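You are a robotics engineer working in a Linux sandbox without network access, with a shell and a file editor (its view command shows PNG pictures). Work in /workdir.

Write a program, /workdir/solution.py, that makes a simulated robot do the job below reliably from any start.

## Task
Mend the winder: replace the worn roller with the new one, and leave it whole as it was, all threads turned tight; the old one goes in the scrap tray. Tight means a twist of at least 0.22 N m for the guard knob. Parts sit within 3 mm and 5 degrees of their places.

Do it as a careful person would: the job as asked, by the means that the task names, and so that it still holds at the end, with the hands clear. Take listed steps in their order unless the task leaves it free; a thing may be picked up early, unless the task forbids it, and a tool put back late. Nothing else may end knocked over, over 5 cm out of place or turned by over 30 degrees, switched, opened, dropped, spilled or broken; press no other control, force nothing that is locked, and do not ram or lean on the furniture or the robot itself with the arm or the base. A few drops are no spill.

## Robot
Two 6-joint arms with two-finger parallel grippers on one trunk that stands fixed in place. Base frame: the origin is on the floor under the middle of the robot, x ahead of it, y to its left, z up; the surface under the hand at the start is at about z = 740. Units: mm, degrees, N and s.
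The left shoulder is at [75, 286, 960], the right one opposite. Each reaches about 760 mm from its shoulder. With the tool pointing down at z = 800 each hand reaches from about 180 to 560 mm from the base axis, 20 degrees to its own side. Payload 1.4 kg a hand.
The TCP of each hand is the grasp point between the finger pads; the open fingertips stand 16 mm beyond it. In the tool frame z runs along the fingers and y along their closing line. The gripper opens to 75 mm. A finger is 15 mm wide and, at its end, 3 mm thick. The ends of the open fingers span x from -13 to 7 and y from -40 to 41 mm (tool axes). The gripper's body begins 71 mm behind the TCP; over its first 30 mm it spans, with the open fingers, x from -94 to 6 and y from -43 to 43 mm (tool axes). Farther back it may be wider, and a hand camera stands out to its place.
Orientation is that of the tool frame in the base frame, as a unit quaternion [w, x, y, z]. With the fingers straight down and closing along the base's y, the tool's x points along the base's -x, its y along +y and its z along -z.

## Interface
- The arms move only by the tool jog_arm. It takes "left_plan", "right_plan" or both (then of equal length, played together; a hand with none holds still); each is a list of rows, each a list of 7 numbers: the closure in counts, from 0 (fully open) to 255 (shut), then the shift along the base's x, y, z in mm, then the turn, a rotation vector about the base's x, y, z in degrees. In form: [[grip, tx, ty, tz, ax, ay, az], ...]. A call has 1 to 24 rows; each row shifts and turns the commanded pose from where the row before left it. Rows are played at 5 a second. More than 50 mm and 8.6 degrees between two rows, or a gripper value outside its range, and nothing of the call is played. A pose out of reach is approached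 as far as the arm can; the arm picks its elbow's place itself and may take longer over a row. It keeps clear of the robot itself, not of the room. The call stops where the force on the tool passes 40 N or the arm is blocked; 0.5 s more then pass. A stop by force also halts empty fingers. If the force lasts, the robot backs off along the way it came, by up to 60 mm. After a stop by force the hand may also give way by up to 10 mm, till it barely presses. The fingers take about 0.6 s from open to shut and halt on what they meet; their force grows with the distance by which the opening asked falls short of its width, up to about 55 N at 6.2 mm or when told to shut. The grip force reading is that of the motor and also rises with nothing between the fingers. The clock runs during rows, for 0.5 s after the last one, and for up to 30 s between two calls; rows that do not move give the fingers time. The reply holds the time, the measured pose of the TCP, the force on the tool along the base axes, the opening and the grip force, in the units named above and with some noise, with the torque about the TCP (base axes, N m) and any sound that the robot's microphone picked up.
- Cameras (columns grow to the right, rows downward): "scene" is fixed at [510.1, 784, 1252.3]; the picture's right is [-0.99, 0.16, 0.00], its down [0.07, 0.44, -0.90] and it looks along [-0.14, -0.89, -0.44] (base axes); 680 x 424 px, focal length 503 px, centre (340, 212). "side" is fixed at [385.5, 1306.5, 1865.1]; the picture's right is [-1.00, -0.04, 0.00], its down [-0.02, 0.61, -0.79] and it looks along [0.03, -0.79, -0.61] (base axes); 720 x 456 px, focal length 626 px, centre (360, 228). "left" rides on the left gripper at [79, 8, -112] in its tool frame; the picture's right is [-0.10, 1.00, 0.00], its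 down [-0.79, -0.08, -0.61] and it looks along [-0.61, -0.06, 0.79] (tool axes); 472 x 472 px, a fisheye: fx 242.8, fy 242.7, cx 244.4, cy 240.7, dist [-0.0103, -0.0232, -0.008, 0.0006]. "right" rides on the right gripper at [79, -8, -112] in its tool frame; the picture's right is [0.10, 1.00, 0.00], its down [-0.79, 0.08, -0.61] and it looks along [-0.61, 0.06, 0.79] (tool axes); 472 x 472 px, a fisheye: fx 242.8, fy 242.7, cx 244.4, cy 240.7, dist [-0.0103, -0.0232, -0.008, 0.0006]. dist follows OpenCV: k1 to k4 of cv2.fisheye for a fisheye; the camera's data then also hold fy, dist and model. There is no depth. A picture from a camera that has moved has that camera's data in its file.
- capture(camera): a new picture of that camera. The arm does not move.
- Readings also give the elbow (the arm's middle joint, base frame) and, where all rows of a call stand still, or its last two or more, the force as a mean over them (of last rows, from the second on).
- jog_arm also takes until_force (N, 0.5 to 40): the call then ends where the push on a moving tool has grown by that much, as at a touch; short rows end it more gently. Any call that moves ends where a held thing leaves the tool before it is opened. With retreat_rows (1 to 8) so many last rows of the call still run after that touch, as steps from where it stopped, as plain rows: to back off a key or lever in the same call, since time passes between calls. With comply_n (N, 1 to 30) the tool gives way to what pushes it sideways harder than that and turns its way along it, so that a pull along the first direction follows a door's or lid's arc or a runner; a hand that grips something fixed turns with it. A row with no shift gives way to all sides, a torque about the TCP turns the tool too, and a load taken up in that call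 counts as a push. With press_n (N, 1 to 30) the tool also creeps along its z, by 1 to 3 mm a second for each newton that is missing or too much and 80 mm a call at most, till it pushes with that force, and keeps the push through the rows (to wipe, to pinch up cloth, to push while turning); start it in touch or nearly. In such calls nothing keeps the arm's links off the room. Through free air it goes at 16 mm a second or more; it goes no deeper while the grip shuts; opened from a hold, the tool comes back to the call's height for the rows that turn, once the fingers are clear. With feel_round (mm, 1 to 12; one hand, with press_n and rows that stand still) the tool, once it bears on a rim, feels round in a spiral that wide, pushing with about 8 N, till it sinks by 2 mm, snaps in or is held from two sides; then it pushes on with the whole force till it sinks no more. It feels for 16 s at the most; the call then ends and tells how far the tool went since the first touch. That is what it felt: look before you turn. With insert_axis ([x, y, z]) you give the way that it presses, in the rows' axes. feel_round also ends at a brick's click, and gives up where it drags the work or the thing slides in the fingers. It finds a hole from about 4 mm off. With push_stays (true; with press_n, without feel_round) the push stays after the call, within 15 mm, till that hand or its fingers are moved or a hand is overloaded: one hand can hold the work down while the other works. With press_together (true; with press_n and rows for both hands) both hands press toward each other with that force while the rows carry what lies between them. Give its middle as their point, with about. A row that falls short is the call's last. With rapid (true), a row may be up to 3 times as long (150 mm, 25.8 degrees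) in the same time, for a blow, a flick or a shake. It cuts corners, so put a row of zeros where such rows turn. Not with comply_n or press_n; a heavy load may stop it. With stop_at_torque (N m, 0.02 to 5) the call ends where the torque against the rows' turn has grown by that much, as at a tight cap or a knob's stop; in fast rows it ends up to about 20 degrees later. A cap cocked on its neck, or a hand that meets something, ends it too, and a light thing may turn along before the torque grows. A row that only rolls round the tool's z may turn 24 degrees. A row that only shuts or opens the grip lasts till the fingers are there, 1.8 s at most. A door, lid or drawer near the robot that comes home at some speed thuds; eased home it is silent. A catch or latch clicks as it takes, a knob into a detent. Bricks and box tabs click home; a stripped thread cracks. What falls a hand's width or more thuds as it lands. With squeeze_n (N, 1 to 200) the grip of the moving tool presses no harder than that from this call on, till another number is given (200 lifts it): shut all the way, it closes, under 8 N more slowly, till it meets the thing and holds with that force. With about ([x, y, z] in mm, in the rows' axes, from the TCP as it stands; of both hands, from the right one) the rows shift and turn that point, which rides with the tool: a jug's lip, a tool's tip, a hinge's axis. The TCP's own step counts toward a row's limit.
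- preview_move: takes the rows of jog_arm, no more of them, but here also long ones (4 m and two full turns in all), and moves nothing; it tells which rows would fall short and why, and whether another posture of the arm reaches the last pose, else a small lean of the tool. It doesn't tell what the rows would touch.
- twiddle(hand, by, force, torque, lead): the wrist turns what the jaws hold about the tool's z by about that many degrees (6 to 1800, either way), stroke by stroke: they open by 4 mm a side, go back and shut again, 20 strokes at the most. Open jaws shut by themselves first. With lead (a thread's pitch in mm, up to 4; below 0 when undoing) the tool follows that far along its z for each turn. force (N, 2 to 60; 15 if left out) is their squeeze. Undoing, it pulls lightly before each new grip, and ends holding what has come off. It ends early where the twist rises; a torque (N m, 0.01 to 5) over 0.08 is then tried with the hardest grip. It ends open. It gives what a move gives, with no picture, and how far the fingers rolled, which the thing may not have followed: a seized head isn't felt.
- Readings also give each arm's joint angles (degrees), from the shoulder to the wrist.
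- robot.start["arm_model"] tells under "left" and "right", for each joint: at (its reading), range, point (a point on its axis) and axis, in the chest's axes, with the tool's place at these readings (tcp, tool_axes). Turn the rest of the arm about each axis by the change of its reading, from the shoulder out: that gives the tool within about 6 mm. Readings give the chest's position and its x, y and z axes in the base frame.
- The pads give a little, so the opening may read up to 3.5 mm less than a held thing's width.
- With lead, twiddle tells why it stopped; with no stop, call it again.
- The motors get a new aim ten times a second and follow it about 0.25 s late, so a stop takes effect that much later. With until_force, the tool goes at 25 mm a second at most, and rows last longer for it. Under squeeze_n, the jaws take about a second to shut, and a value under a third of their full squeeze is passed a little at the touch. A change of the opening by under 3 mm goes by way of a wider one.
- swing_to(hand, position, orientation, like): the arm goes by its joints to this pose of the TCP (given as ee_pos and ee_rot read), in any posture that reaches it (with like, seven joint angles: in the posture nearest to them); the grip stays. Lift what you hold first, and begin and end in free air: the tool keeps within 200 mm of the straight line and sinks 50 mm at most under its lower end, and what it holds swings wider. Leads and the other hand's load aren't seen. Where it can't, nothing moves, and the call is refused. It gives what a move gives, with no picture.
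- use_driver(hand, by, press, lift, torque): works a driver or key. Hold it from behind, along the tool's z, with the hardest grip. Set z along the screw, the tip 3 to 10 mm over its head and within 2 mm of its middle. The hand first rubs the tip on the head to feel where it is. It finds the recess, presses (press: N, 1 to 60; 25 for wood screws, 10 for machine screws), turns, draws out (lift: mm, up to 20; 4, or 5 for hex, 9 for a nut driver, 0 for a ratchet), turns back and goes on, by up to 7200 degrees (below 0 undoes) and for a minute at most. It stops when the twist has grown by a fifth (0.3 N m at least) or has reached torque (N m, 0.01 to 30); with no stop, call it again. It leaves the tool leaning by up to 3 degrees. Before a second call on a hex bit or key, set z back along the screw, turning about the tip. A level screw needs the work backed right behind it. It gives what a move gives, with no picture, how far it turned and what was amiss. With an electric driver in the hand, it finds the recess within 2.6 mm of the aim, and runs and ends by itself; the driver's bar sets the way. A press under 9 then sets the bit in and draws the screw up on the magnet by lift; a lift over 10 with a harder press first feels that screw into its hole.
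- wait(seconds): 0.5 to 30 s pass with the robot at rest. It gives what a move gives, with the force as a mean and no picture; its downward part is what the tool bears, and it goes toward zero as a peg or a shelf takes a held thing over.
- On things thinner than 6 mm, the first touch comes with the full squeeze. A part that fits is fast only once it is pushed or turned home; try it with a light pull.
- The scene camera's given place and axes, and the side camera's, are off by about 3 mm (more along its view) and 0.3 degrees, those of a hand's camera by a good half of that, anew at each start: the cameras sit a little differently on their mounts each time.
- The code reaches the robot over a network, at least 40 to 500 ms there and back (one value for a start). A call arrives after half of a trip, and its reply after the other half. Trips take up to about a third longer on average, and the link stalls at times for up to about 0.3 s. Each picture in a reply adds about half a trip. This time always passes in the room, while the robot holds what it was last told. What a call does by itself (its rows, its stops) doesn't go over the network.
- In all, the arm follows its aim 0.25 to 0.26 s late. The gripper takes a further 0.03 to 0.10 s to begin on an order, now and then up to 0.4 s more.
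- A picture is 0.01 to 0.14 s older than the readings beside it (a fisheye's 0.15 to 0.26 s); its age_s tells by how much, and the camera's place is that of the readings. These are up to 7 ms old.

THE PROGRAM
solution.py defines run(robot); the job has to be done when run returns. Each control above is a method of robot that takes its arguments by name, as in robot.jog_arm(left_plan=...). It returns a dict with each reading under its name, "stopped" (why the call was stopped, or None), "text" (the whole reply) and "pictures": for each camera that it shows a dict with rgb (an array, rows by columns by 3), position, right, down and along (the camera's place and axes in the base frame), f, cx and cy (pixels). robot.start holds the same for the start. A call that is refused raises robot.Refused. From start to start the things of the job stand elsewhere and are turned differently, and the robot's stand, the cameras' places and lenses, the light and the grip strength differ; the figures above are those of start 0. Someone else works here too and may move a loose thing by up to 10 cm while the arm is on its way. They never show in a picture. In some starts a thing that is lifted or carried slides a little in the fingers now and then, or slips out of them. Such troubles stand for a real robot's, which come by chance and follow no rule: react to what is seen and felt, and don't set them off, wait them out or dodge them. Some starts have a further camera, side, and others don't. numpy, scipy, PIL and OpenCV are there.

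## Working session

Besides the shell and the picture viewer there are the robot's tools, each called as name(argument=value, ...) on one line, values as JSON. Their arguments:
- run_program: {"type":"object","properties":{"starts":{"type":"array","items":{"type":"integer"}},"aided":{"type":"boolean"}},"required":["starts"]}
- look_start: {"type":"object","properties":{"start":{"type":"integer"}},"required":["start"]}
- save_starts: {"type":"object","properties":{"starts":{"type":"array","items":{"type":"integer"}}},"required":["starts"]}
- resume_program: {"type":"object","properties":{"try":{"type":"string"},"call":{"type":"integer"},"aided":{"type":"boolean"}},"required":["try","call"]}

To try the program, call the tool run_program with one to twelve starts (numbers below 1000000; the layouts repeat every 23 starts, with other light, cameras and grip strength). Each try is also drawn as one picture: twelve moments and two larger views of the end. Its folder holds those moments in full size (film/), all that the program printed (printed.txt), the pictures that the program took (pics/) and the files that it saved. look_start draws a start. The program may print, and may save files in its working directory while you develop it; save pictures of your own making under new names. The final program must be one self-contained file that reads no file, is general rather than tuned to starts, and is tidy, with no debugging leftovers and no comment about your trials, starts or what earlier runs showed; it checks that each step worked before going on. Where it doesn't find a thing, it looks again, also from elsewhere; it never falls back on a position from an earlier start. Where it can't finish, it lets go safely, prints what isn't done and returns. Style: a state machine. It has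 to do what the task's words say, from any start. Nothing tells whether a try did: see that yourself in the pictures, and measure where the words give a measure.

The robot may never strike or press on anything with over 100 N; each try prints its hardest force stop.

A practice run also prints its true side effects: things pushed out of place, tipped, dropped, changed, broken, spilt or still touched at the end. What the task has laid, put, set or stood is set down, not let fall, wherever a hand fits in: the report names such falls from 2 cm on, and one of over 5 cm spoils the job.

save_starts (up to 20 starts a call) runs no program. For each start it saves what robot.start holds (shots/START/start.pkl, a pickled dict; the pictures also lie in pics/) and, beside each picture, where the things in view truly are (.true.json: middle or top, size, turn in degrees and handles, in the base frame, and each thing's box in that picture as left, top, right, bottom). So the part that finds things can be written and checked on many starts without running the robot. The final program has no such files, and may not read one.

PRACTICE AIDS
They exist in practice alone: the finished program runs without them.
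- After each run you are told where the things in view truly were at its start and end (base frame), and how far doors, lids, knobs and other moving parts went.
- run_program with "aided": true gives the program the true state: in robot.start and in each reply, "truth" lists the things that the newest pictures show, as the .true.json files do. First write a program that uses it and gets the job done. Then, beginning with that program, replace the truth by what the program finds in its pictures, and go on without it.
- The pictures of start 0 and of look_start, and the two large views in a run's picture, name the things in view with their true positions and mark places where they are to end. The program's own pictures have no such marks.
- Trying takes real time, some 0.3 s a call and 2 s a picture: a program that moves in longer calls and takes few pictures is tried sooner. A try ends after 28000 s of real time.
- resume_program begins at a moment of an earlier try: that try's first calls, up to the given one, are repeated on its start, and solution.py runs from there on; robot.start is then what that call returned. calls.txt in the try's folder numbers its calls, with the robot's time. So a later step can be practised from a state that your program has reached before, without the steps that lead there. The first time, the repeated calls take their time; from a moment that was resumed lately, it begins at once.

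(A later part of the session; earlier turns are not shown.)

```bash
cd /workdir && sed -n 95,156p runs/044_start77/printed.txt | grep -n "pic\|grasp\|between" | cut -c1-120; cat tmp/show.py; cat src/c_winder.py
```

```text
2:  pic 45 call 220 r n 115 d 3.3 at [-115.2  160.1   62.5] 61
3:  pic 46 call 222 r n 71 d 1.3 at [-116.7  159.9   25.1] 60
4:   between collar 0.73 0.68
5:  pic 47 call 226 r n 73 d 1.4 at [-118.7  163.9   21.6] 60
6:   grasp collar 0.37 [-2.18  1.47  0.   -0.    0.    0.  ] lean 0 tilt 0 gap 18.9
7:  pic 48 call 228 r n 111 d 0.8 at [-118.6  163.1   48.9] 60
9:  pic 49 call 231 r n 247 d 3.5 at [-23.5   3.1 127.9] 0
11:  pic 50 call 233 r n 220 d 0.6 at [-21.9   2.9 115.4] 0
14:  pic 51 call 237 r n 238 d 0.3 at [-24.4   0.9 123.4] 0
16:  pic 52 call 239 r n 242 d 0.5 at [-21.    3.4 117.6] 0
19:  pic 53 call 243 r n 239 d 0.7 at [-24.4   0.4 122.7] 0
21:  pic 54 call 245 r n 241 d 0.7 at [-20.9   2.3 116.7] 0
24:  pic 55 call 249 r n 241 d 0.5 at [-22.4   0.4 123. ] 0
26:  pic 56 call 251 r n 220 d 0.6 at [-24.    1.1 117.5] 0
30:  pic 57 call 260 r n 242 d 0.3 at [-25.5  -0.1 126.6] 0
32:  pic 58 call 262 r n 237 d 0.2 at [-22.5   2.6 116.8] 0
36:  pic 59 call 269 r n 244 d 0.2 at [-25.6   0.6 126.8] 0
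38:  pic 60 call 271 r n 223 d 0.6 at [-22.9  -0.5 116.8] 0
44:  pic 61 call 282 r n 107 d 3.4 at [-119.6   36.1   58.8] 74
47:  pic 62 call 289 r n 122 d 0.4 at [-119.8   40.1   65.2] 75
48:  pic 63 call 292 r n 130 d 0.9 at [-122.9   39.9   65.3] 70
49:  pic 64 call 294 r n 68 d 0.6 at [-122.3   40.1   25.7] 70
50:   between collar 0.64 0.54
51:  pic 65 call 298 r n 64 d 0.2 at [-123.1   40.    20. ] 70
52:   grasp collar 0.0 [0. 0. 0. 0. 0. 0.] lean 0 tilt 0 gap 18.9
53:  pic 66 call 300 r n 101 d 0.7 at [-122.7   38.5   50.8] 70
55:  pic 67 call 303 r n 236 d 2.3 at [-27.5   2.3 125.3] 0
57:  pic 68 call 305 r n 218 d 0.4 at [-22.4   1.2 112.7] 0
61:  pic 69 call 322 r n 224 d 0.4 at [-24.1  -0.6 128.9] 0
import sys,pickle,cv2,numpy as np
# show.py run out cols scale x0 y0 x1 y1 idx...
a=sys.argv; L=pickle.load(open(f'runs/{a[1]}/log.pkl','rb')); cols=int(a[3]);k=float(a[4]);x0,y0,x1,y1=map(int,a[5:9]);ims=[]
for i in map(int,a[9:]):
    im=cv2.resize(L[i]['rgb'][y0:y1,x0:x1,::-1],None,fx=k,fy=k,interpolation=cv2.INTER_CUBIC)
    cv2.putText(im,f"{i} {L[i]['tag']}",(3,14),0,.5,(0,255,255)); ims.append(im)
while len(ims)%cols: ims.append(ims[0]*0)
cv2.imwrite(a[2],np.vstack([np.hstack(ims[i:i+cols]) for i in range(0,len(ims),cols)]))
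def fit_edges(misfit_at, reaches, doubt, rough=0.35):
    """Find the step that lays a model's outline on a picture's edges.

    `misfit_at(step, reach)` looks for edges about the model moved by the step and returns a function
    that gives their distances in pixels for any step. `doubt` is the step's covariance beforehand.
    Returns the step, its covariance, and the number of edge points that agree with it.
    """
    size, prior = len(doubt), np.linalg.inv(doubt)
    step = np.zeros(size)
    for reach in reaches:
        misfit = misfit_at(step, reach)
        residual = misfit(step)
        if len(residual) < 8:
            return np.zeros(size), doubt, 0
        jacobian = np.stack([misfit(step + 0.01 * e) - residual for e in np.eye(size)], axis=1) / 0.01
        scale = max(rough, reach / 5)
        for _ in range(5):
            weight = 1 / (1 + (residual / scale) ** 2) / (2 * scale) ** 2
            information = jacobian.T @ (weight[:, None] * jacobian) + prior
            step = step - np.linalg.solve(information, jacobian.T @ (weight * residual) + prior @ step)
            residual = misfit(step)
    return step, np.linalg.inv(information), int((abs(residual) < 2 * rough).sum())


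def distances(view, points, pixels, normals):
    return ((view.pixels(points) - pixels) * normals).sum(axis=1)


# ---------------------------------------------------------------- shapes

class Wall:
    """An upright wall round a convex solid or a hole: points on its rim, and the ways that it faces."""

    def __init__(self, rim, away, foot, top):
        self.rim, self.away, self.foot, self.top = rim, away, foot, top
        self.middle = self.points().mean(axis=0)

    @classmethod
    def round(cls, radius, foot, top, centre=(0, 0), hole=False):
        angles = np.linspace(0, 2 * np.pi, int(24 + 2 * radius), endpoint=False)
        spokes = np.c_[np.cos(angles), np.sin(angles), 0 * angles]
        return cls(vec(*centre, 0) + radius * spokes, -spokes if hole else spokes, foot, top)

    @classmethod
    def box(cls, low, high, spacing=3.0):
        corners = vec([low[0], low[1], 0], [high[0], low[1], 0], [high[0], high[1], 0], [low[0], high[1], 0])
        rim, away = [], []
        for a, b in zip(corners, np.roll(corners, -1, axis=0)):
            along = (b - a) / norm(b - a)
            steps = np.arange(3, norm(b - a) - 2.9, spacing)
            rim.append(a + np.outer(steps, along))
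            away.append(np.tile(np.cross(along, UP), (len(steps), 1)))
        return cls(np.vstack(rim), np.vstack(away), low[2], high[2])

    def outline(self, eye):
        """The wall's silhouette from the eye: points, their tangents and their outward directions."""
        facing = ((eye - self.rim) * self.away).sum(axis=1) > 0
        upper, lower = facing != (eye[2] > self.top), facing != (eye[2] < self.foot)
        away = np.vstack([self.away[upper], self.away[lower]])
        points = np.vstack([self.rim[upper] + self.top * UP, self.rim[lower] + self.foot * UP])
        return points, np.cross(UP, away), away

    def points(self):
        return np.vstack([self.rim + self.foot * UP, self.rim + self.top * UP])


class Part:
    """A loose thing. The origin of its frame lies under the place where it is gripped, level with its foot.

    Its `body` has the part's colour and its `marks` have another; `holes` add to its outline.
    `tilts` are the angles by which it can be tipped over and still rest; `play` is how far it can rise on its seat.
    The fingers span its `width` when they close along its y, as they usually do, and its `thickness` along its x.
    """

    def __init__(self, name, colour, body, marks=(), holes=(), tilts=(0,), seat=None, play=0.0,
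                 width=0.0, thickness=None, grip_height=0.0, weight=0.0, rough=0.4):
        self.name, self.colour, self.body, self.marks, self.holes = name, colour, body, marks, holes
        self.tilts, self.is_round = tilts, len(tilts) > 1
        self.seat, self.play = None if seat is None else Pose(seat), play
        self.width, self.grip_height, self.weight, self.rough = width, grip_height, weight, rough
        self.points = np.vstack([wall.points()[::2] for wall in (*body, *marks)])
        self.middle, self.length = body[0].middle, self.points[:, 2].max()
        self.spans = (thickness or width, width, self.length - 0.8)

    def outline(self, eye):
        return [np.vstack(column) for column in zip(*(wall.outline(eye) for wall in (self.body[0], *self.holes)))]

    def box(self, place):
        points = place.at(self.points)
        return points.min(axis=0), points.max(axis=0)

    def boxes(self, place):
        """A box round each piece of the part."""
        pieces = (place.at(wall.points()) for wall in (*self.body, *self.marks))
        return [(points.min(axis=0), points.max(axis=0)) for points in pieces]

    @functools.cache
    def rest(self, tilt):
        """The part's pose when it rests on the origin, tipped over by this angle."""
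        axes = turn([0, tilt, 0])
        return Pose([-axes[0, 2] * self.middle[2], 0, -(self.points @ axes[2]).min()], axes)

    def stances(self, place):
        """Each way to face the part: a frame on the ground under it, and the part's tilt in that frame."""
        if not self.is_round:
            return [(place, 0)]
        tilt, heading = 5 * round(tilt_of(place) / 5), np.degrees(np.arctan2(place.R[1, 2], place.R[0, 2]))
        if tilt > 90 and 180 not in self.tilts:
            tilt, heading = 180 - tilt, heading + 180
        level, ways = 180 * (tilt > 90), []
        if abs(tilt - level) <= 25:
            ways += [(yaw, signed) for yaw in range(-120, 121, 10) for signed in {level, -level}]
        if abs(tilt - level) > 10:
            ways += [(heading, tilt), (heading + 180, -tilt)]
        if tilt > 45 and 180 not in self.tilts:
            ways += [(heading, tilt - 180), (heading + 180, 180 - tilt)]
        return [(standing(place.at(self.middle) - self.rest(signed).at(self.middle), yaw), signed)
                for yaw, signed in ways]

    def attitudes(self):
        """Axes, some 25 degrees apart, in which the part may lie when it leans on something."""
        if self.is_round:
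            return [turn([0, 0, heading]) @ turn([0, tilt, 0]) for tilt in np.arange(0, self.tilts[-1] + 1, 22.5)
                    for heading in np.arange(0, 360, 25 / max(np.sin(np.radians(tilt)), 0.01))]
        return [turn([x, y, 0]) @ turn([0, 0, yaw]) for x in (-25, 0, 25) for y in (-50, -25, 0, 25, 50)
                for yaw in range(0, 360, 20)]

    @functools.cache
    def hold(self, lean, tilt=0, higher=0, yaw=0):
        """The part's pose in the tool frame when it is gripped at this lean and yaw, so much higher than is best."""
        rest, axes = self.rest(tilt), pointing_down(UP, yaw, lean).R
        height = rest.at(self.middle)[2] if tilt else min(self.grip_height + higher, self.length - 1)
        height = max(height, 3 + ((PAD - FINGERTIP) @ axes[2]).max())
        along = rest.at(self.length / 2 * UP)[0] if yaw else 0
        return Pose(vec(along, 0, height) - axes @ PAD, axes).inverse() * rest

    def width_in(self, held):
        return self.spans[abs(held.R[1]).argmax()]


def lean_of(held):
    """The tool's lean at which a part that is held like this stands upright; 90 if it is held by its ends."""
    return 90.0 if abs(held.R[1, 2]) > 0.7 else float(np.degrees(np.arctan2(-held.R[0, 2], -held.R[2, 2])))


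PAD = vec(-2, 0, 8)                                # the middle of the pads, and their lower corners, in the tool frame
FINGERTIP = vec((5, 0, 16), (-13, 0, 16))
PLATE = Wall.box(*PLATE_BOX)
BLOCK = Wall.box((-58.4, -98.5, 4), (58.4, 98.5, 39), 2.0)    # less its rounded edges
TYRE, HUB = [Wall.round(22, 0, 24)], [Wall.round(11, 0, 0), Wall.round(11, 24, 24)]

KNOB = Part("guard knob", is_red, [Wall.round(16.3, 14, 26)], [Wall.round(9.5, 0, 14)], tilts=(0, 90, 180),
            seat=(0, -55, 85), play=8, width=32.6, grip_height=14, rough=0.9)
GUARD = Part("guard", is_yellow, [Wall.box((-38, -78, 0), (38, 22, 4)), Wall.box((-6, -18, 4), (6, 18, 24))],
             holes=[Wall.round(5.6, 1.5, 4, centre, hole=True) for centre in ((-22.5, -6), (0, -61))],
             seat=(0, 6, 81), width=35.5, thickness=11.7, grip_height=15, weight=2.0)
COLLAR = Part("collar", is_pale, [Wall.round(10, 0, 14)], tilts=(0, 90),
              seat=(-22.5, 0, 67), width=18.7, grip_height=11.5)
WORN_ROLLER = Part("worn roller", is_brown, TYRE, HUB, tilts=(0, 90),
                   seat=(-22.5, 0, 43), width=43.2, grip_height=15, rough=0.7)
NEW_ROLLER = Part("new roller", is_orange, TYRE, HUB, [Wall.round(11, 24, 24, hole=True)], tilts=(0, 90),
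                  seat=(-22.5, 0, 43), width=43.2, grip_height=13)
TRAY = Part("scrap tray", is_red, [Wall.box((-75, -55, 0), (75, 55, 28), 5.0)], rough=0.7)
TRAY_FLOOR = 4.0


# ---------------------------------------------------------------- finding things

def spot_winder(view):
    """The winder's rough pose in the base frame, from its green plate; None if it is not in view."""
    pitch = 5.0
    xs, ys = np.arange(0, 900, pitch), np.arange(-750, 750, pitch)
    colours = view.placed(view.told).plan(xs, ys, TABLE_HEIGHT + 15)
    evidence = (1.0 * is_green(colours) + 0.5 * is_yellow(colours) - 0.7 * is_table(colours)).astype(np.float32)
    grid = np.stack(np.meshgrid(*[np.arange(-250, 251, pitch)] * 2, indexing="ij"), axis=-1)
    best = (0.25, None)
    for yaw in range(-60, 61, 3):
        local = grid @ turn([0, 0, yaw])[:2, :2]
        beyond = np.maximum(PLATE_BOX[0][:2] - local, local - PLATE_BOX[1][:2]).max(axis=-1)
        shape = ((beyond < 0) - 0.6 * ((beyond > 0) & (beyond < 30))).astype(np.float32)
        score = cv2.filter2D(evidence, -1, shape / (beyond < 0).sum(), borderType=cv2.BORDER_CONSTANT)
        i, j = np.unravel_index(score.argmax(), score.shape)
        if score[i, j] > best[0]:
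            best = (score[i, j], standing([xs[i], ys[j], TABLE_HEIGHT], yaw))
    return best[1]


def plate_edges(view, reach):
    """The edges at which the green plate, and the block on it, stand out against the table."""
    eye = view.pose.p
    plate, block = PLATE.outline(eye), BLOCK.outline(eye)
    behind = view.on_level(view.pixels(block[0]), PLATE_BOX[1][2])[:, :2]
    over_table = np.maximum(PLATE_BOX[0][:2] - behind, behind - PLATE_BOX[1][:2]).max(axis=1) > 3
    outline = [np.vstack(column) for column in zip(plate, block)]
    in_sight = np.r_[~hidden(eye, plate[0], [BLOCK_BOX], 1.5), over_table] & ~hidden(eye, outline[0], FITTINGS, 1.5)
    return find_edges(view, [column[in_sight] for column in outline], is_green, is_table, reach)


def behind_block(view, points):
    return hidden(view.pose.p, np.atleast_2d(points), [BLOCK_BOX], 2.0)


def in_sight(view, points):
    return is_seen(view.colours(view.pixels(points)[None]))[0] & ~behind_block(view, points)


def fit_part(views, part, place, spread, reaches=(8, 4, 2, 2)):
    """Move a part's place, by about `spread` at most, onto its outline in these pictures.

    Returns the better place, and the share of the outline in sight that agrees with it.
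    """
    def seen_from(view, step):
        return view.placed(place.nudged(step).inverse() * view.pose)

    def outline_in(view, step):
        outline = part.outline(seen_from(view, step).pose.p)
        return outline, in_sight(view, place.nudged(step).at(outline[0]))

    def edges_in(view, step, reach):
        outline, shown = outline_in(view, step)
        shown |= not shown.any()
        return find_edges(seen_from(view, step), [column[shown] for column in outline], part.colour,
                          lambda colours: is_seen(colours) & ~part.colour(colours), reach)

    def misfit_at(step, reach):
        found = [(view, edges_in(view, step, reach)) for view in views]
        return lambda trial: np.concatenate([distances(seen_from(view, trial), *edges) for view, edges in found])

    step, _, agreeing = fit_edges(misfit_at, reaches, np.diag(np.square(spread) + 1e-4), part.rough)
    shown = np.concatenate([outline_in(view, step)[1] for view in views])
    return place.nudged(step), agreeing / max(shown.sum(), 0.5 * shown.size)


def fit_resting(views, part, place):
    """The part's place, slid over its ground onto its outline in these pictures."""
    can_turn = not part.is_round or 45 < tilt_of(place) < 135
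    return fit_part(views, part, place, vec(10, 10, 0, 0, 0, 10 * can_turn))


def likeness(view, part, place):
    """How well the picture shows the part at this place, from 0 to 1."""
    pixels = view.pixels(place.at(part.points))
    border = 0.1 * np.ptp(pixels, axis=0) + 2
    low, high = pixels.min(axis=0) - border, pixels.max(axis=0) + border
    pitch = (high - low).max() / 48
    grid = np.stack(np.meshgrid(*[np.arange(a, b, pitch) for a, b in zip(low, high)]), axis=-1)
    abreast = view.pose.p + norm(place.at(part.middle) - view.pose.p) * view.rays(grid.reshape(-1, 2))
    colours = view.colours(grid) * ~behind_block(view, abreast).reshape(*grid.shape[:2], 1)
    drawn = np.zeros(colours.shape[:2], np.uint8)
    for wall in sorted((*part.body, *part.marks), key=lambda wall: -norm(place.at(wall.middle) - view.pose.p)):
        corners = ((view.pixels(place.at(wall.points())) - low) * 16 / pitch).astype(np.int32)
        cv2.fillConvexPoly(drawn, cv2.convexHull(corners), 1 if wall in part.body else 2, shift=4)
    coloured, seen = part.colour(colours), is_seen(colours)
    marked = seen & ~coloured & ~is_ground(colours)
    agreeing = ((drawn == 1) & coloured).sum() + ((drawn == 2) & marked).sum()
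    return agreeing / max((((drawn > 0) | coloured) & seen).sum(), 0.75 * (drawn > 0).sum(), 1)


def rating(view, part, place, share):
    return 0.65 * likeness(view, part, place) + 0.35 * share


def is_on_seat(view, part):
    seat, wall = part.seat.shifted(part.play / 2 * UP), part.body[0]
    place, share = fit_part([view], part, seat, vec(2, 2, 1 + part.play / 2, 0, 0, 0))
    top = view.colours(view.pixels(place.at(wall.rim - 2 * wall.away + wall.top * UP))[None])
    coloured = part.colour(top).sum() / max(is_seen(top).sum(), 1)
    return rating(view, part, place, share) + coloured > 1.24 and norm(place.p - seat.p) < 5 + part.play / 2


def ground_under(point, grounds):
    """The height of the highest of these boxes under a point."""
    return max(high[2] for low, high in grounds if low[0] < point[0] < high[0] and low[1] < point[1] < high[1])


def patches(view, part):
    """The pixels round each patch of the part's colour that could be a thing of its own."""
    mask = part.colour(cv2.GaussianBlur(view.rgb, (3, 3), 0) * view.gain).astype(np.uint8)
    mask = cv2.morphologyEx(mask, cv2.MORPH_OPEN, np.ones((3, 3)))
    contours, _ = cv2.findContours(mask, cv2.RETR_EXTERNAL, cv2.CHAIN_APPROX_NONE)
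    for contour in contours:
        if cv2.contourArea(contour) > 40:
            pixels = contour[:, 0].astype(float)
            around = view.colours(1.5 * pixels[None] - 0.5 * pixels.mean(axis=0))
            if (is_ground(around) | is_red(around) | is_yellow(around)).mean() > 0.3:
                yield pixels


def guess_places(view, part, grounds):
    """The places on these grounds at which the part would make one of the picture's patches of its colour."""
    size = np.sort(np.ptp(part.points, axis=0))
    for pixels in patches(view, part):
        for level in {high[2] for _, high in grounds}:
            points = view.on_level(pixels, level + part.middle[2])
            centre, sides, angle = cv2.minAreaRect(points[:, :2].astype(np.float32))
            middle = vec(*centre, level + part.middle[2])[None]
            if not (0.55 * size[2] < max(sides) < 1.2 * size[2] + 45 and min(sides) > 0.35 * size[1]):
                continue
            if clearance(middle, [WORK_AREA]) > 0 or ground_under(centre, grounds) != level:
                continue
            if hidden(view.pose.p, middle + 6 * UP, (BLOCK_BOX,) + FITTINGS)[0]:
                continue
            for tilt in part.tilts:
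                rest = part.rest(tilt)
                spot = view.on_level(view.pixels(middle[0]), level + rest.at(part.middle)[2])
                yaws = angle + np.arange(0, 360, 90) if not part.is_round else range(0, 360, 20) if tilt == 90 else [0]
                for yaw in yaws:
                    place = standing([0, 0, level], yaw) * rest
                    yield place.shifted(spot - place.at(part.middle))


def spot_part(view, part, grounds, expected=None):
    """Where the part rests in this picture, or None."""
    guesses = sorted(guess_places(view, part, grounds), key=lambda place: -likeness(view, part, place))
    tries = [guess for tilt in part.tilts for guess in [g for g in guesses if abs(tilt_of(g) - tilt) < 45][:4]]
    best = (0.55, None)
    for guess in tries + [expected] * (expected is not None):
        place, share = fit_resting([view], part, guess)
        score = rating(view, part, place, share)
        if expected is not None:
            moved = expected.to(place)
            score += 0.06 * (norm(moved[:3]) < 8 and norm(moved[3:]) < 25) - 0.001 * max(0, norm(moved[:3]) - 150)
        if score > best[0]:
            best = (score, place)
    return best[1]


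def crossings(views, part):
    """The points at which patches of the part's colour in two of the pictures could be one thing."""
    sights = [(view.pose.p, view.rays(pixels.mean(axis=0))) for view in views for pixels in patches(view, part)]
    points = []
    for (eye, ray), (other_eye, other_ray) in itertools.combinations(sights, 2):
        lengths = np.linalg.lstsq(np.c_[ray, -other_ray], other_eye - eye, rcond=None)[0]
        ends = vec(eye + lengths[0] * ray, other_eye + lengths[1] * other_ray)
        point = ends.mean(axis=0)
        if norm(ends[0] - ends[1]) < 10 and clearance(ends, [WORK_AREA]) < 0 < clearance(ends, (BLOCK_BOX,) + FITTINGS):
            points += [point] * all(norm(point - other) > 5 for other in points)
    return points


def place_from(views, part, grounds):
    """Where the part is in pictures from several sides, whatever it may lean on; or None."""
    def showing(place):
        shown = [view for view in views if in_sight(view, place.at(part.points)).mean() > 0.6]
        return shown * (len(shown) > 1)

    def likely(places, count):
        return sorted(places, key=lambda place: -sum(likeness(view, part, place) for view in views))[:count]

    def score(place):
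        return np.mean([rating(view, part, *fit_part([view], part, place, np.ones(6), (3, 2)))
                        for view in showing(place)] or [0])

    level = [fit_resting(views, part, place)[0]
             for view in views for place in likely(guess_places(view, part, grounds), 3)]
    leaning = likely((Pose(point - axes @ part.middle, axes)
                      for point in crossings(views, part) for axes in part.attitudes()), 8)
    leaning = [fit_part(views, part, place, np.full(6, 12), (10, 8, 6, 4, 4, 3))[0] for place in leaning]
    scored = [(score(place) + 0.04, place) for place in level] + [(score(place), place) for place in leaning]
    print("   placed", [(round(s, 2), p.at(part.middle).round(), round(tilt_of(p))) for s, p in (max(scored[:len(level)] or [(0, Pose(UP))], key=lambda x: x[0]), max(scored[len(level):] or [(0, Pose(UP))], key=lambda x: x[0]))])
    return max([(0.5, None)] + scored, key=lambda pair: pair[0])[1]
```

```bash
cd /workdir && cat src/a_head.py src/b_view.py
```

```text
"""Mend the coil winder: swap the worn feed roller for the new one.

All places are in the winder's frame: the origin lies on the table midway between the two
roller pins, x points away from the robot, y towards the wire spool, z up. Units: mm, degrees.
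"""
import copy
import functools
import itertools

import cv2
import numpy as np
from scipy.spatial.transform import Rotation

UP = np.array([0.0, 0.0, 1.0])
TABLE_HEIGHT = 740.0

# The winder's dimensions: boxes are (low corner, high corner).
TABLE_BOX = ((-1000, -1000, -50), (1000, 1000, 0))
PLATE_BOX = ((-70, -210, 0), (70, 190, 4))
BLOCK_BOX = ((-60, -100, 4), (60, 100, 40))
MANDREL_BOX = ((-67, -150, 50), (30, -140, 60))
UNDER_MANDREL = ((-67, -150, 0), (30, -140, 50))
FITTINGS = (
    MANDREL_BOX,
    ((29, -166, 4), (56, -124, 71)),     # the mandrel's post
    ((-10, -65, 40), (10, -45, 93)),     # the knob's post and stud
    ((-27, -5, 40), (-18, 5, 87)),       # the roller's pin
    ((0, -22, 40), (45, 22, 67)),        # the idler
    ((12, -10, 40), (33, 10, 87)),       # its collar and pin
    ((-7, 48, 40), (7, 86, 63)),         # the wire guide
    ((-29, 105, 4), (29, 187, 88)),      # the spool
)
WORK_AREA = ((-190, -620, 0), (190, 450, 130))
PIN_TOP, STUD_TOP = 87.0, 93.0
THREAD_PITCH = 1.25


class Trouble(Exception):
    """A step that cannot be finished."""


# ---------------------------------------------------------------- geometry

def vec(*values):
    return np.array(values, float)


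def norm(v):
    return float(np.linalg.norm(v))


def turn(rotvec):
    """The rotation matrix of a rotation vector in degrees."""
    return Rotation.from_rotvec(np.radians(rotvec)).as_matrix()


def rotvec(matrix):
    return Rotation.from_matrix(matrix).as_rotvec(degrees=True)


def nearest_rotation(matrix):
    u, _, v = np.linalg.svd(matrix)
    return u @ v


class Pose:
    """A rigid placement: position p and axes R."""

    def __init__(self, p, R=None):
        self.p = np.array(p, float)
        self.R = np.eye(3) if R is None else R

    def __mul__(self, other):
        return Pose(self.at(other.p), self.R @ other.R)

    def at(self, points):
        return np.asarray(points, float) @ self.R.T + self.p

    def inverse(self):
        return Pose(-self.R.T @ self.p, self.R.T)

    def shifted(self, shift):
        return Pose(self.p + shift, self.R)

    def nudged(self, step):
        """Shifted by step[:3] and turned about its own origin by step[3:]."""
        return Pose(self.p + step[:3], turn(step[3:6]) @ self.R)

    def to(self, other):
        """The step that nudges this pose onto the other."""
        return np.r_[other.p - self.p, rotvec(other.R @ self.R.T)]


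def pointing_down(position, yaw=0.0, lean=0.0):
    """The tool with its fingers down, turned by yaw, its tips swung away from its camera by lean."""
    return Pose(position, turn([0, 0, yaw]) @ turn([0, -lean, 0]) @ np.diag([-1.0, 1.0, -1.0]))


def standing(position, yaw=0.0):
    return Pose(position, turn([0, 0, yaw]))


def tilt_of(pose):
    return float(np.degrees(np.arccos(np.clip(pose.R[2, 2], -1, 1))))


def yaw_of(pose):
    return float(np.degrees(np.arctan2(-pose.R[0, 1], pose.R[1, 1])))


def cheapest(options, surcharge):
    """The least cost and its option, of (cost, option) pairs; the surcharge is reckoned only where it can matter."""
    best = (np.inf, None)
    for cost, option in sorted(options, key=lambda pair: pair[0]):
        if cost >= best[0]:
            break
        cost += surcharge(option)
        if cost < best[0]:
            best = (cost, option)
    return best


def clearance(points, boxes):
    """The least distance from any of the points to any of the boxes; below 0 inside one."""
    boxes = np.array(boxes, float)
    beyond = np.maximum(boxes[:, 0] - points[:, None], points[:, None] - boxes[:, 1])
    return float((np.linalg.norm(np.maximum(beyond, 0), axis=2) + np.minimum(beyond.max(axis=2), 0)).min())


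# ---------------------------------------------------------------- pictures

class View:
    """One picture with its camera. `told` is the camera's pose as read, `pose` the best estimate."""

    def __init__(self, picture):
        axes = np.array([picture["right"], picture["down"], picture["along"]], float).T
        self.told = self.pose = Pose(picture["position"], nearest_rotation(axes))
        self.focal = vec(picture["f"], picture.get("fy", picture["f"]))
        self.centre = vec(picture["cx"], picture["cy"])
        self.dist = np.array(picture["dist"], float) if "dist" in picture else None
        self.rgb = np.array(picture["rgb"], np.float32, order="C")
        self.gain = self._balance()

    def _balance(self):
        """Channel gains that bring the beige table, which fills much of a picture, to one colour."""
        pixels = self.rgb[::3, ::3].reshape(-1, 3)
        r, g, b = pixels.T
        total = r + g + b + 1e-3
        beige = (total > 180) & (r < 245) & (abs(r - g) < 0.07 * total)
        beige &= (g - b > 0.035 * total) & (g - b < 0.17 * total)
        if beige.sum() < 200:
            return np.ones(3, np.float32)
        return (vec(160, 150, 118) / np.median(pixels[beige], axis=0)).astype(np.float32)

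    def placed(self, pose):
        view = copy.copy(self)
        view.pose = pose
        return view

    def black_out(self, points):
        """Hide whatever lies within the outline of these points."""
        hull = cv2.convexHull(self.pixels(points).round().astype(np.int32))
        cv2.fillConvexPoly(self.rgb, hull, (0, 0, 0))
        cv2.polylines(self.rgb, [hull], True, (0, 0, 0), 5)

    def _stretch(self, angle):
        a2, k = angle * angle, self.dist
        return 1 + a2 * (k[0] + a2 * (k[1] + a2 * (k[2] + a2 * k[3])))

    def pixels(self, points):
        c = (np.asarray(points, float) - self.pose.p) @ self.pose.R
        if self.dist is None:
            return self.centre + self.focal * c[..., :2] / np.maximum(c[..., 2:], 1e-3)
        radius = np.linalg.norm(c[..., :2], axis=-1, keepdims=True) + 1e-9
        angle = np.minimum(np.arctan2(radius, c[..., 2:]), 1.35)
        return self.centre + self.focal * c[..., :2] * angle * self._stretch(angle) / radius

    def rays(self, pixels):
        xy = (np.asarray(pixels, float) - self.centre) / self.focal
        radius = np.linalg.norm(xy, axis=-1, keepdims=True) + 1e-9
        angle = np.arctan(radius)
        if self.dist is not None:
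            for _ in range(8):
                angle = np.minimum(radius / self._stretch(angle), 1.35)
        return np.concatenate([np.sin(angle) * xy / radius, np.cos(angle)], axis=-1) @ self.pose.R.T

    def on_level(self, pixels, z):
        rays = self.rays(pixels)
        return self.pose.p + rays * (z - self.pose.p[2]) / np.minimum(rays[..., 2:], -1e-3)

    def colours(self, pixels):
        """Balanced colours at a 2-D array of pixels; black outside the picture."""
        return cv2.remap(self.rgb, pixels.astype(np.float32), None, cv2.INTER_LINEAR) * self.gain

    def plan(self, xs, ys, z):
        """The colours of the level z seen from above, rows along x and columns along y."""
        x, y = np.meshgrid(xs, ys, indexing="ij")
        return self.colours(self.pixels(np.stack([x, y, np.full(x.shape, float(z))], axis=-1)))


def shares(colours):
    total = colours.sum(axis=-1) + 1e-3
    return colours[..., 0] / total, colours[..., 1] / total, colours[..., 2] / total, total / 3


def is_green(colours):
    r, g, b, light = shares(colours)
    return (g - r > 0.09) & (g > b - 0.01) & (light > 12)


def is_yellow(colours):
    r, g, b, light = shares(colours)
    return (b < 0.21) & (g > 0.62 * r) & (g < r) & (light > 25)


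def is_orange(colours):
    r, g, b, light = shares(colours)
    return (b < 0.2) & (g <= 0.65 * r) & (g - b > 0.3 * (r - g)) & (light > 25)


def is_red(colours):
    r, g, b, light = shares(colours)
    return (g < 0.65 * r) & (g - b < 0.25 * (r - g)) & (light > 15)


def is_brown(colours):
    r, g, b, light = shares(colours)
    return (light > 15) & (light < 85) & (r - g > 0.035) & (g > 0.6 * r) & (g - b < 0.085)


def is_pale(colours):
    r, g, b, light = shares(colours)
    return (light > 58) & (abs(g - r) < 0.035) & ((r + g) / 2 - b < 0.065)


def is_seen(colours):
    return colours.sum(axis=-1) > 30


def is_table(colours):
    r, g, b, light = shares(colours)
    return (light > 68) & (abs(g - r) < 0.06) & (g - b < 0.15)


def is_ground(colours):
    return is_green(colours) | is_table(colours) & ~is_pale(colours)


def find_edges(view, outline, inside, outside, reach):
    """Look across a projected outline for the step from an `inside` to an `outside` colour.

    The outline holds points, their tangents and their outward directions. Returns the points that
    have such a step within `reach` pixels, the steps' pixels, and the outline's normals there.
    """
    points, tangent, away = outline
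    here = view.pixels(points)
    along = view.pixels(points + 0.5 * tangent) - here
    normal = along[:, ::-1] * (1, -1) / (np.linalg.norm(along, axis=1, keepdims=True) + 1e-9)
    normal *= np.where(((view.pixels(points + 0.5 * away) - here) * normal).sum(axis=1) < 0, -1, 1)[:, None]
    half, pitch = 10, 0.25
    offsets = np.arange(-reach - half * pitch, reach + half * pitch + 0.01, pitch)
    profile = view.colours(here[:, None] + normal[:, None] * offsets[:, None])
    before, after = profile[:, :-2 * half], profile[:, 2 * half:]
    contrast = after - before
    contrast /= np.linalg.norm(contrast, axis=-1, keepdims=True) + 1e-3
    slope = ((profile[:, half + 2:-half + 2] - profile[:, half - 2:-half - 2]) * contrast).sum(axis=-1)
    slope *= inside(before) & outside(after)
    best, rows = slope.argmax(axis=1), np.arange(len(points))
    window = profile[rows[:, None], best[:, None] + np.arange(2 * half + 1)]
    level = (window * contrast[rows, best][:, None]).sum(axis=-1)
    rise = np.clip(np.diff(level, axis=1)[:, half - 6:half + 6], 0, None) ** 2
    middle = (rise * np.arange(-5.5, 6)).sum(axis=1) / (rise.sum(axis=1) + 1e-6)
    found = offsets[best + half] + middle * pitch
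    good = slope[rows, best] > 6
    return points[good], (here + normal * found[:, None])[good], normal[good]


def hidden(eye, points, boxes, margin=0.0):
    """Which points have one of the boxes between them and the eye."""
    sight = eye - points + 1e-9
    blocked = np.zeros(len(points), bool)
    for low, high in boxes:
        t0, t1 = (vec(*low) - margin - points) / sight, (vec(*high) + margin - points) / sight
        enter, leave = np.minimum(t0, t1).max(axis=1), np.maximum(t0, t1).min(axis=1)
        blocked |= (enter < leave) & (leave > 0) & (enter < 1)
    return blocked
```

```bash
cd /workdir && python3 tmp/show.py 044_start77 tmp/a.png 4 2.2 150 200 340 400 45 46 47 48 49 50 56 57 64 65 66 68 && grep -i "collar" runs/044_start77/printed.txt | head -30 | cut -c1-200; sed -n 1,80p tmp/lg.py
```

```text
STATE take_off_collar call 118 t 317.9
   grasp collar 0.56 [-1.48  0.21  0.    0.    0.   -0.  ] lean 0 tilt 0 gap 18.8
   hold collar [0.68 0.56 0.54 0.34] [ 0.36  0.15  1.99 -0.39 -0.05  0.  ]
   hold collar [0.49 0.52 0.23 0.22] [ 0.58  0.58  1.26 -0.3   0.17  0.  ]
STATE fit_collar call 215 t 569.7
   between collar 0.73 0.68
   grasp collar 0.37 [-2.18  1.47  0.   -0.    0.    0.  ] lean 0 tilt 0 gap 18.9
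   hold collar [0.42 0.42 0.32 0.25] [-0.36  0.33 -1.   -0.35 -0.3   0.  ]
   hold collar [0.6  0.6  0.47 0.48] [-0.02  0.74 -0.62 -0.64 -0.11 -0.  ]
   hold collar [0.53 0.54 0.49 0.36] [ 0.19  1.   -1.94 -0.54  0.18  0.  ]
   hold collar [0.63 0.52 0.45 0.35] [-0.1   1.4  -0.35 -0.86 -0.09  0.  ]
   hold collar [0.51 0.54 0.52 0.45] [-0.02  0.35 -3.01 -0.05  0.14 -0.  ]
   hold collar [0.56 0.56 0.38 0.34] [ 0.31  0.87  0.15 -0.35  0.38  0.  ]
   hold collar [0.6  0.56 0.49 0.34] [-0.1   0.83  1.1  -0.21  0.12  0.  ]
fit_collar: the collar does not go over its pin
STATE fit_collar call 280 t 698.9
   hold collar [0.29 0.3  0.22 0.2 ] [-0.11  0.01 -3.36 -0.08  0.18 -0.  ]
   between collar 0.64 0.54
   grasp collar 0.0 [0. 0. 0. 0. 0. 0.] lean 0 tilt 0 gap 18.9
   hold collar [0.39 0.37 0.33 0.22] [-0.39  0.14  0.2  -0.08 -0.28  0.  ]
   hold collar [0.61 0.59 0.61 0.35] [ 0.56  0.02 -2.43 -0.05  0.4   0.  ]
from lib import *
import pickle
np.set_printoptions(precision=2,suppress=True,linewidth=200)
_c={}
def log(run):
    if run not in _c: _c[run]=pickle.load(open(f'/workdir/runs/{run}/log.pkl','rb'))
    return _c[run]
def view(run,i):
    l=log(run)[i]
    v=View(dict(position=l['p'],right=l['R'][:,0],down=l['R'][:,1],along=l['R'][:,2],f=l['focal'][0],fy=l['focal'][1],cx=l['centre'][0],cy=l['centre'][1],dist=l['dist'],rgb=l['rgb']))
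    v.gain=l.get('gain',v.gain); v.tool=Pose(l['tp'],l['tR']); v.tag=l['tag']; v.l=l
    return v
def tri(obs):
    A=np.zeros((3,3));b=np.zeros(3)
    for p,d in obs:
        M=np.eye(3)-np.outer(d,d);A+=M;b+=M@p
    x=np.linalg.solve(A,b); return x,[round(norm(np.cross(x-p,d)),2) for p,d in obs]
def draw(v,pts,k=3,box=(0,0,472,472),cols=None,base=None):
    x0,y0,x1,y1=box
    im=cv2.resize(np.clip(v.rgb[y0:y1,x0:x1,::-1]*v.gain[::-1],0,255).astype(np.uint8),None,fx=k,fy=k,interpolation=cv2.INTER_CUBIC) if base is None else base
    for j,P in enumerate(pts):
        P=np.array(P,float)
        if len(P)==0: continue
        px=v.pixels(P) if P.shape[-1]==3 else P
        for u in px: cv2.circle(im,tuple(np.round(((u+.5-(x0,y0))*k-.5)*16).astype(int).tolist()),12,(cols or [(255,0,255),(255,255,0),(0,255,255),(255,255,255)])[j%4],-1,cv2.LINE_AA,4)
    return im
def grid(ims,cols,out):
    ims=list(ims)
    while len(ims)%cols: ims.append(ims[0]*0)
    cv2.imwrite(out,np.vstack([np.hstack(ims[i:i+cols]) for i in range(0,len(ims),cols)]))
def boxpts(lo,hi,step=3):
    P=[]
    for a in range(3):
        o=[b for b in range(3) if b!=a]
        for u in (lo[o[0]],hi[o[0]]):
            for w in (lo[o[1]],hi[o[1]]):
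                for t in np.arange(lo[a],hi[a],step):
                    p=[0,0,0];p[a]=t;p[o[0]]=u;p[o[1]]=w;P.append(p)
    return np.array(P)
def circ(c,r,n=24): a=np.arange(n)*2*np.pi/n; return np.array(c)+r*np.c_[np.cos(a),np.sin(a),0*a]
```

View /workdir/tmp/a.png

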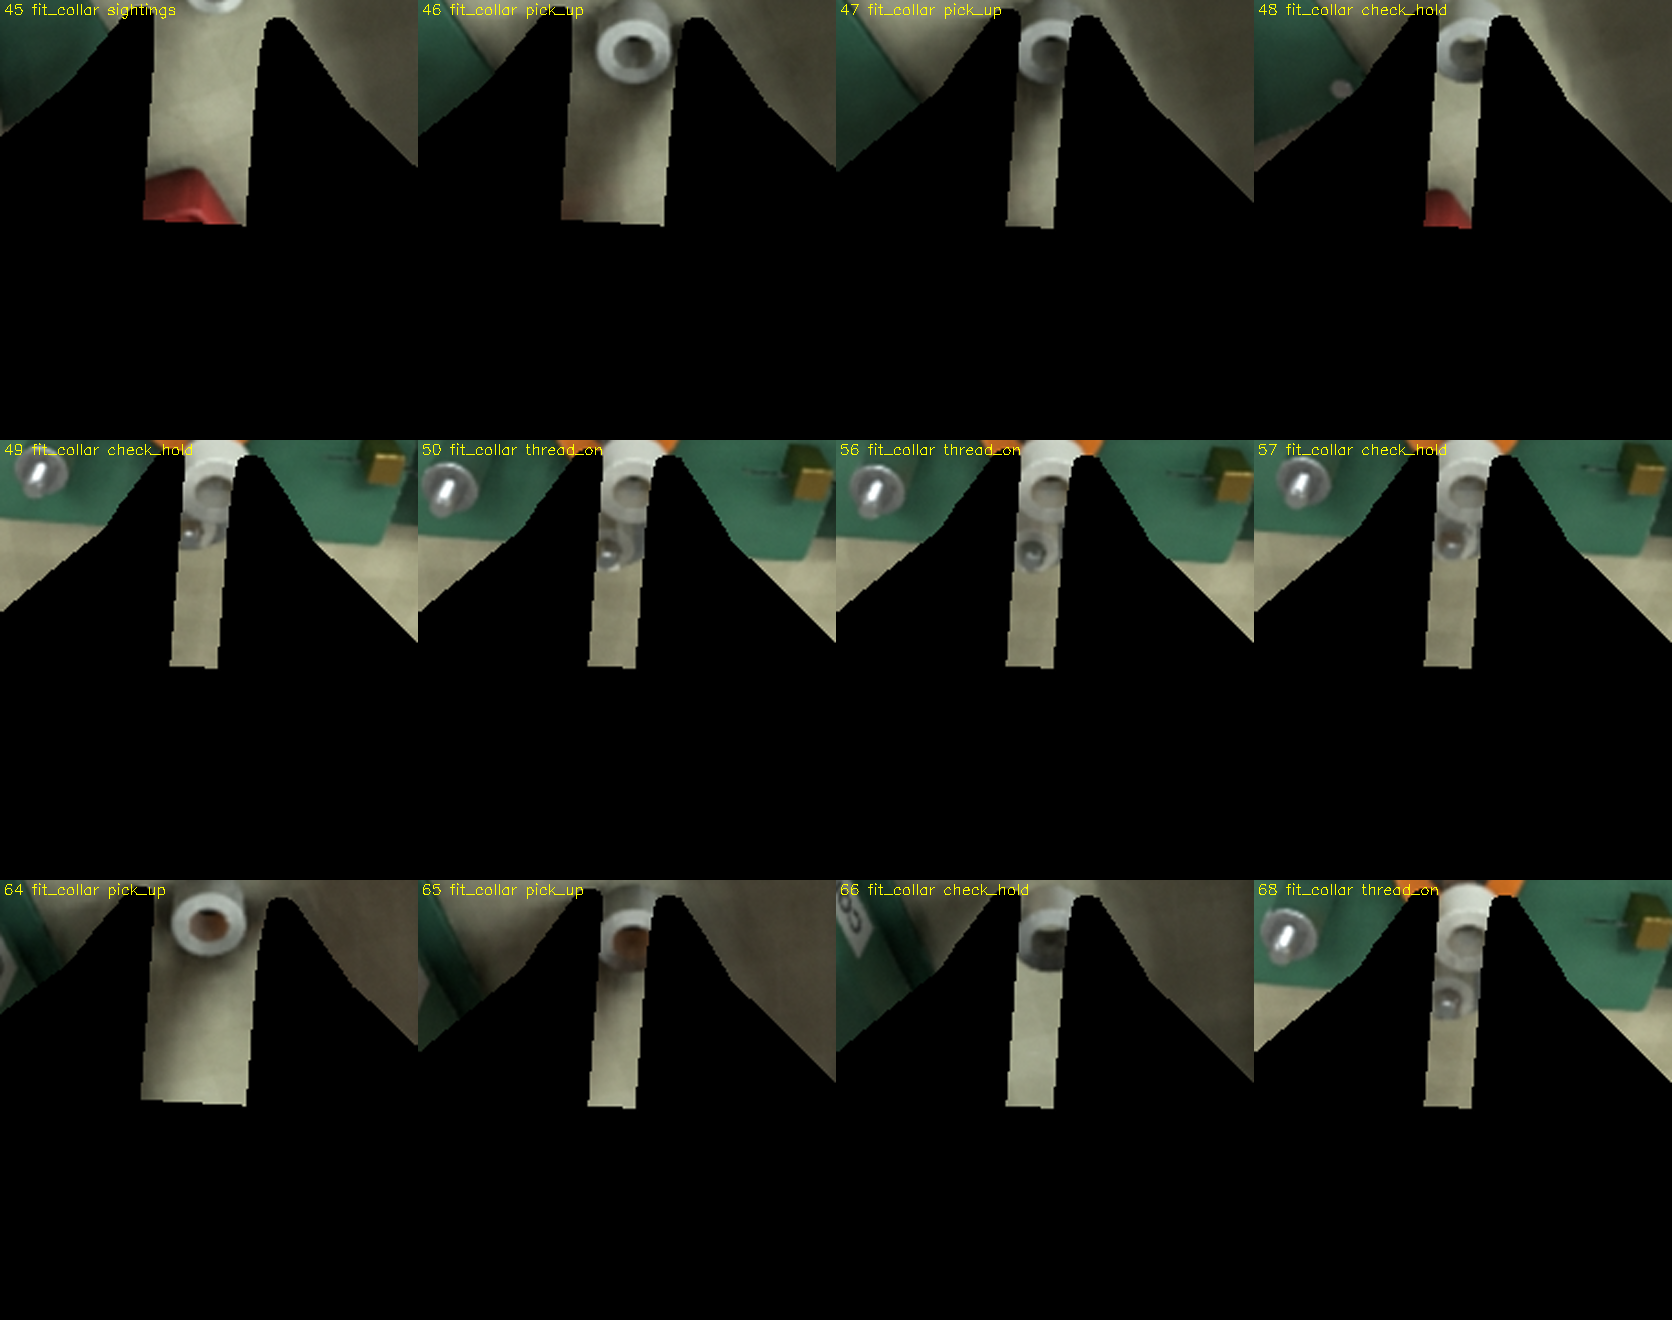

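```bash
cd /workdir && ls runs/044_start77/pics | head -5; ls runs/044_start77/pics | wc -l; ls shots | tr '\n' ' '; cat tmp/sp.py; cat runs/044_start77/pics/$(ls runs/044_start77/pics | grep right.json | head -1); sed -n 183,300p src/f_job.py
```

```text
000_left.json
000_left.png
000_right.json
000_right.png
000_scene.json
186
0 1 10 11 12 13 14 15 16 17 18 19 2 20 21 22 3 4 5 6 7 8 9 import sys,glob,cv2,numpy as np
# sp.py out cols scale x0 y0 x1 y1 run:idx,idx ...
out,cols,k=sys.argv[1],int(sys.argv[2]),float(sys.argv[3]); x0,y0,x1,y1=map(int,sys.argv[4:8]); ims=[]
for a in sys.argv[8:]:
    run,idx=a.split(':')
    for i in idx.split(','):
        f=glob.glob(f'/workdir/runs/{run}/pics/{int(i):03d}_*.png')[0]
        im=cv2.resize(cv2.imread(f)[y0:y1,x0:x1],None,fx=k,fy=k,interpolation=cv2.INTER_CUBIC)
        cv2.putText(im,run[9:]+' '+f.split('/')[-1][:-4],(4,16),0,0.55,(255,255,255),2); ims.append(im)
while len(ims)%cols: ims.append(ims[0]*0)
cv2.imwrite(out,np.vstack([np.hstack(ims[i:i+cols]) for i in range(0,len(ims),cols)]))
{"position": [186.3, -465.7, 1107.4], "right": [-0.0851, 0.9963, -0.0109], "down": [0.7936, 0.0744, 0.6039], "along": [0.6024, 0.0427, -0.7971], "f": 242.8, "cx": 244.4, "cy": 240.7, "fy": 242.7, "dist": [-0.0103, -0.0232, -0.008, 0.0006], "model": "fisheye", "age_s": 0.18}    def fit_collar(self):
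        self.fit(COLLAR, (PIN_TOP,))
        return "fit_guard"

    def fit_guard(self):
        """Held by its tab the guard droops, and meets the stud and the pins a little early."""
        self.fit(GUARD, (STUD_TOP + 2.5, PIN_TOP + 2))
        return "fit_knob"

    def fit_knob(self):
        arm = self.right
        if self.is_seated(KNOB):
            return "tighten_knob"
        strokes = Strokes(arm)
        self.fetch(KNOB, [strokes.lean], PARKING[KNOB])
        over_stud = standing(KNOB.seat.p + (KNOB_TRAVEL + 18) * UP, strokes.middle)
        for offset in OFFSETS:
            self.travel(arm, self.tool_for(arm, over_stud))
            self.check_hold(arm)
            if strokes.start_thread(offset):
                self.places[KNOB], arm.part = KNOB.seat, None
                return "tighten_knob"
        raise Trouble("the knob's thread does not catch")

    def tighten_knob(self):
        arm = self.right
        if not self.is_seated(KNOB):
            return "fit_knob"
        strokes = Strokes(arm) if arm.grip == 255 else self.reach_for_knob()
        strokes.tighten()
        arm.open(KNOB.width + 22)
        self.lift(arm, arm.pose.p[2] + HOVER)
        return "inspect"

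    def inspect(self):
        arm = self.right
        self.travel(arm, pointing_down(KNOB.seat.p + (-10, 20, 80), lean=10))
        view = arm.look()
        for part in (GUARD, KNOB):
            print("   seat", part.name, part.seat.to(fit_part([view], part, part.seat, vec(0.7, 0.7, 5, 0, 0, 0))[0]))
            if not is_on_seat(view, part):
                raise Trouble(f"the {part.name} does not sit in its place")
        self.travel(arm, self.lookout(arm, 0))
        return "done"

    # -- steps that the states share

    def calibrate(self, arm):
        self.take_turn(arm)
        for lookout in (None, (280, 100), (330, 220), (250, 0), (250, 330)):
            arm.refer_to(Pose(TABLE_HEIGHT * UP))
            if lookout:
                arm.swing(arm.joints_for(pointing_down([lookout[0], arm.side * lookout[1], 240], lean=12)))
            view = arm.capture()
            winder = spot_winder(view)
            if winder is not None:
                arm.refer_to(winder)
                if arm.locate(view) >= 100:
                    return
        raise Trouble(f"the {arm.hand} hand's camera does not find the winder")

    def reach_for_knob(self):
        """Bring the open right hand round the knob on its stud. Returns the strokes that it can make there."""
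        arm = self.right
        self.take_turn(arm)
        arm.open(KNOB.width + 22)
        self.travel(arm, pointing_down(KNOB.seat.p + (-15, 0, 70), lean=10))
        arm.look()
        strokes = Strokes(arm)
        arm.line(strokes.grip_at(max(0, strokes.low), 25))
        arm.look()
        arm.line(strokes.grip_at(max(0, strokes.low)), speed=40)
        return strokes

    def take_off(self, part, wish, taker):
        """Unless the part already lies on the table, put it there."""
        arm = self.busy
        if not arm.part:
            if part in self.places and part.box(self.places[part])[0][2] < 2 and not self.is_askew(part):
                return
            arm = self.pick_up(part, (self.right, self.left), self.leans_for_seat(part))
        self.lay_aside(arm, wish, taker)

    def fit(self, part, entries):
        if not self.is_seated(part):
            self.fetch(part, self.leans_for_seat(part), PARKING[part])
            self.thread_on(part, entries)
        if not self.is_seated(part):
            raise Trouble(f"the {part.name} does not sit in its place")

    def is_scrapped(self):
        roller = self.places.get(WORN_ROLLER)
        if roller is None:
            return False
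        return (abs(self.places[TRAY].inverse().at(roller.at(WORN_ROLLER.middle))) < (65, 45, 30)).all()

    # -- mishaps

    def recover(self, part):
        """Lift the working hand clear; unless it still holds the part in question, see where that is."""
        self.back_off()
        if part and not self.busy.part:
            self.track_down(part)

    def back_off(self):
        arm, part = self.busy, self.busy.part
        clear = min(arm.pose.p[2] + HOVER, LOOKOUT_HEIGHT)
        if part:
            place = arm.pose * arm.held
            arm.shut(SQUEEZE)
            try:
                if self.holds(arm):
                    self.lift(arm, clear)
                    return
            except Trouble:
                pass
            self.places[part] = standing([*place.p[:2], ground_under(place.p, self.grounds(part))], yaw_of(place))
        arm.open(arm.gap + WIDE if arm.grip == 255 and arm.gap > 5 else arm.gap)
```

```bash
cd /workdir && ls runs/044_start77/pics | grep png | sed -n 48,56p; python3 tmp/sp.py tmp/a.png 3 2 100 170 390 400 044_start77:0 044_start77:47,48 044_start105:47,48,49; ls runs/044_start77/pics | grep 000
```

```text
246_right.png
255_right.png
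260_right.png
262_right.png
267_right.png
269_right.png
272_right.png
274_right.png
278_right.png
000_left.json
000_left.png
000_right.json
000_right.png
000_scene.json
000_scene.png
000_side.json
000_side.pngTraceback (most recent call last):
  File "/workdir/tmp/sp.py", line 7, in <module>
    f=glob.glob(f'/workdir/runs/{run}/pics/{int(i):03d}_*.png')[0]
      ~~~~~~~~~~~~~~~~~~~~~~~~~~~~~~~~~~~~~~~~~~~~~~~~~~~~~~~~~^^^
IndexError: list index out of range
```

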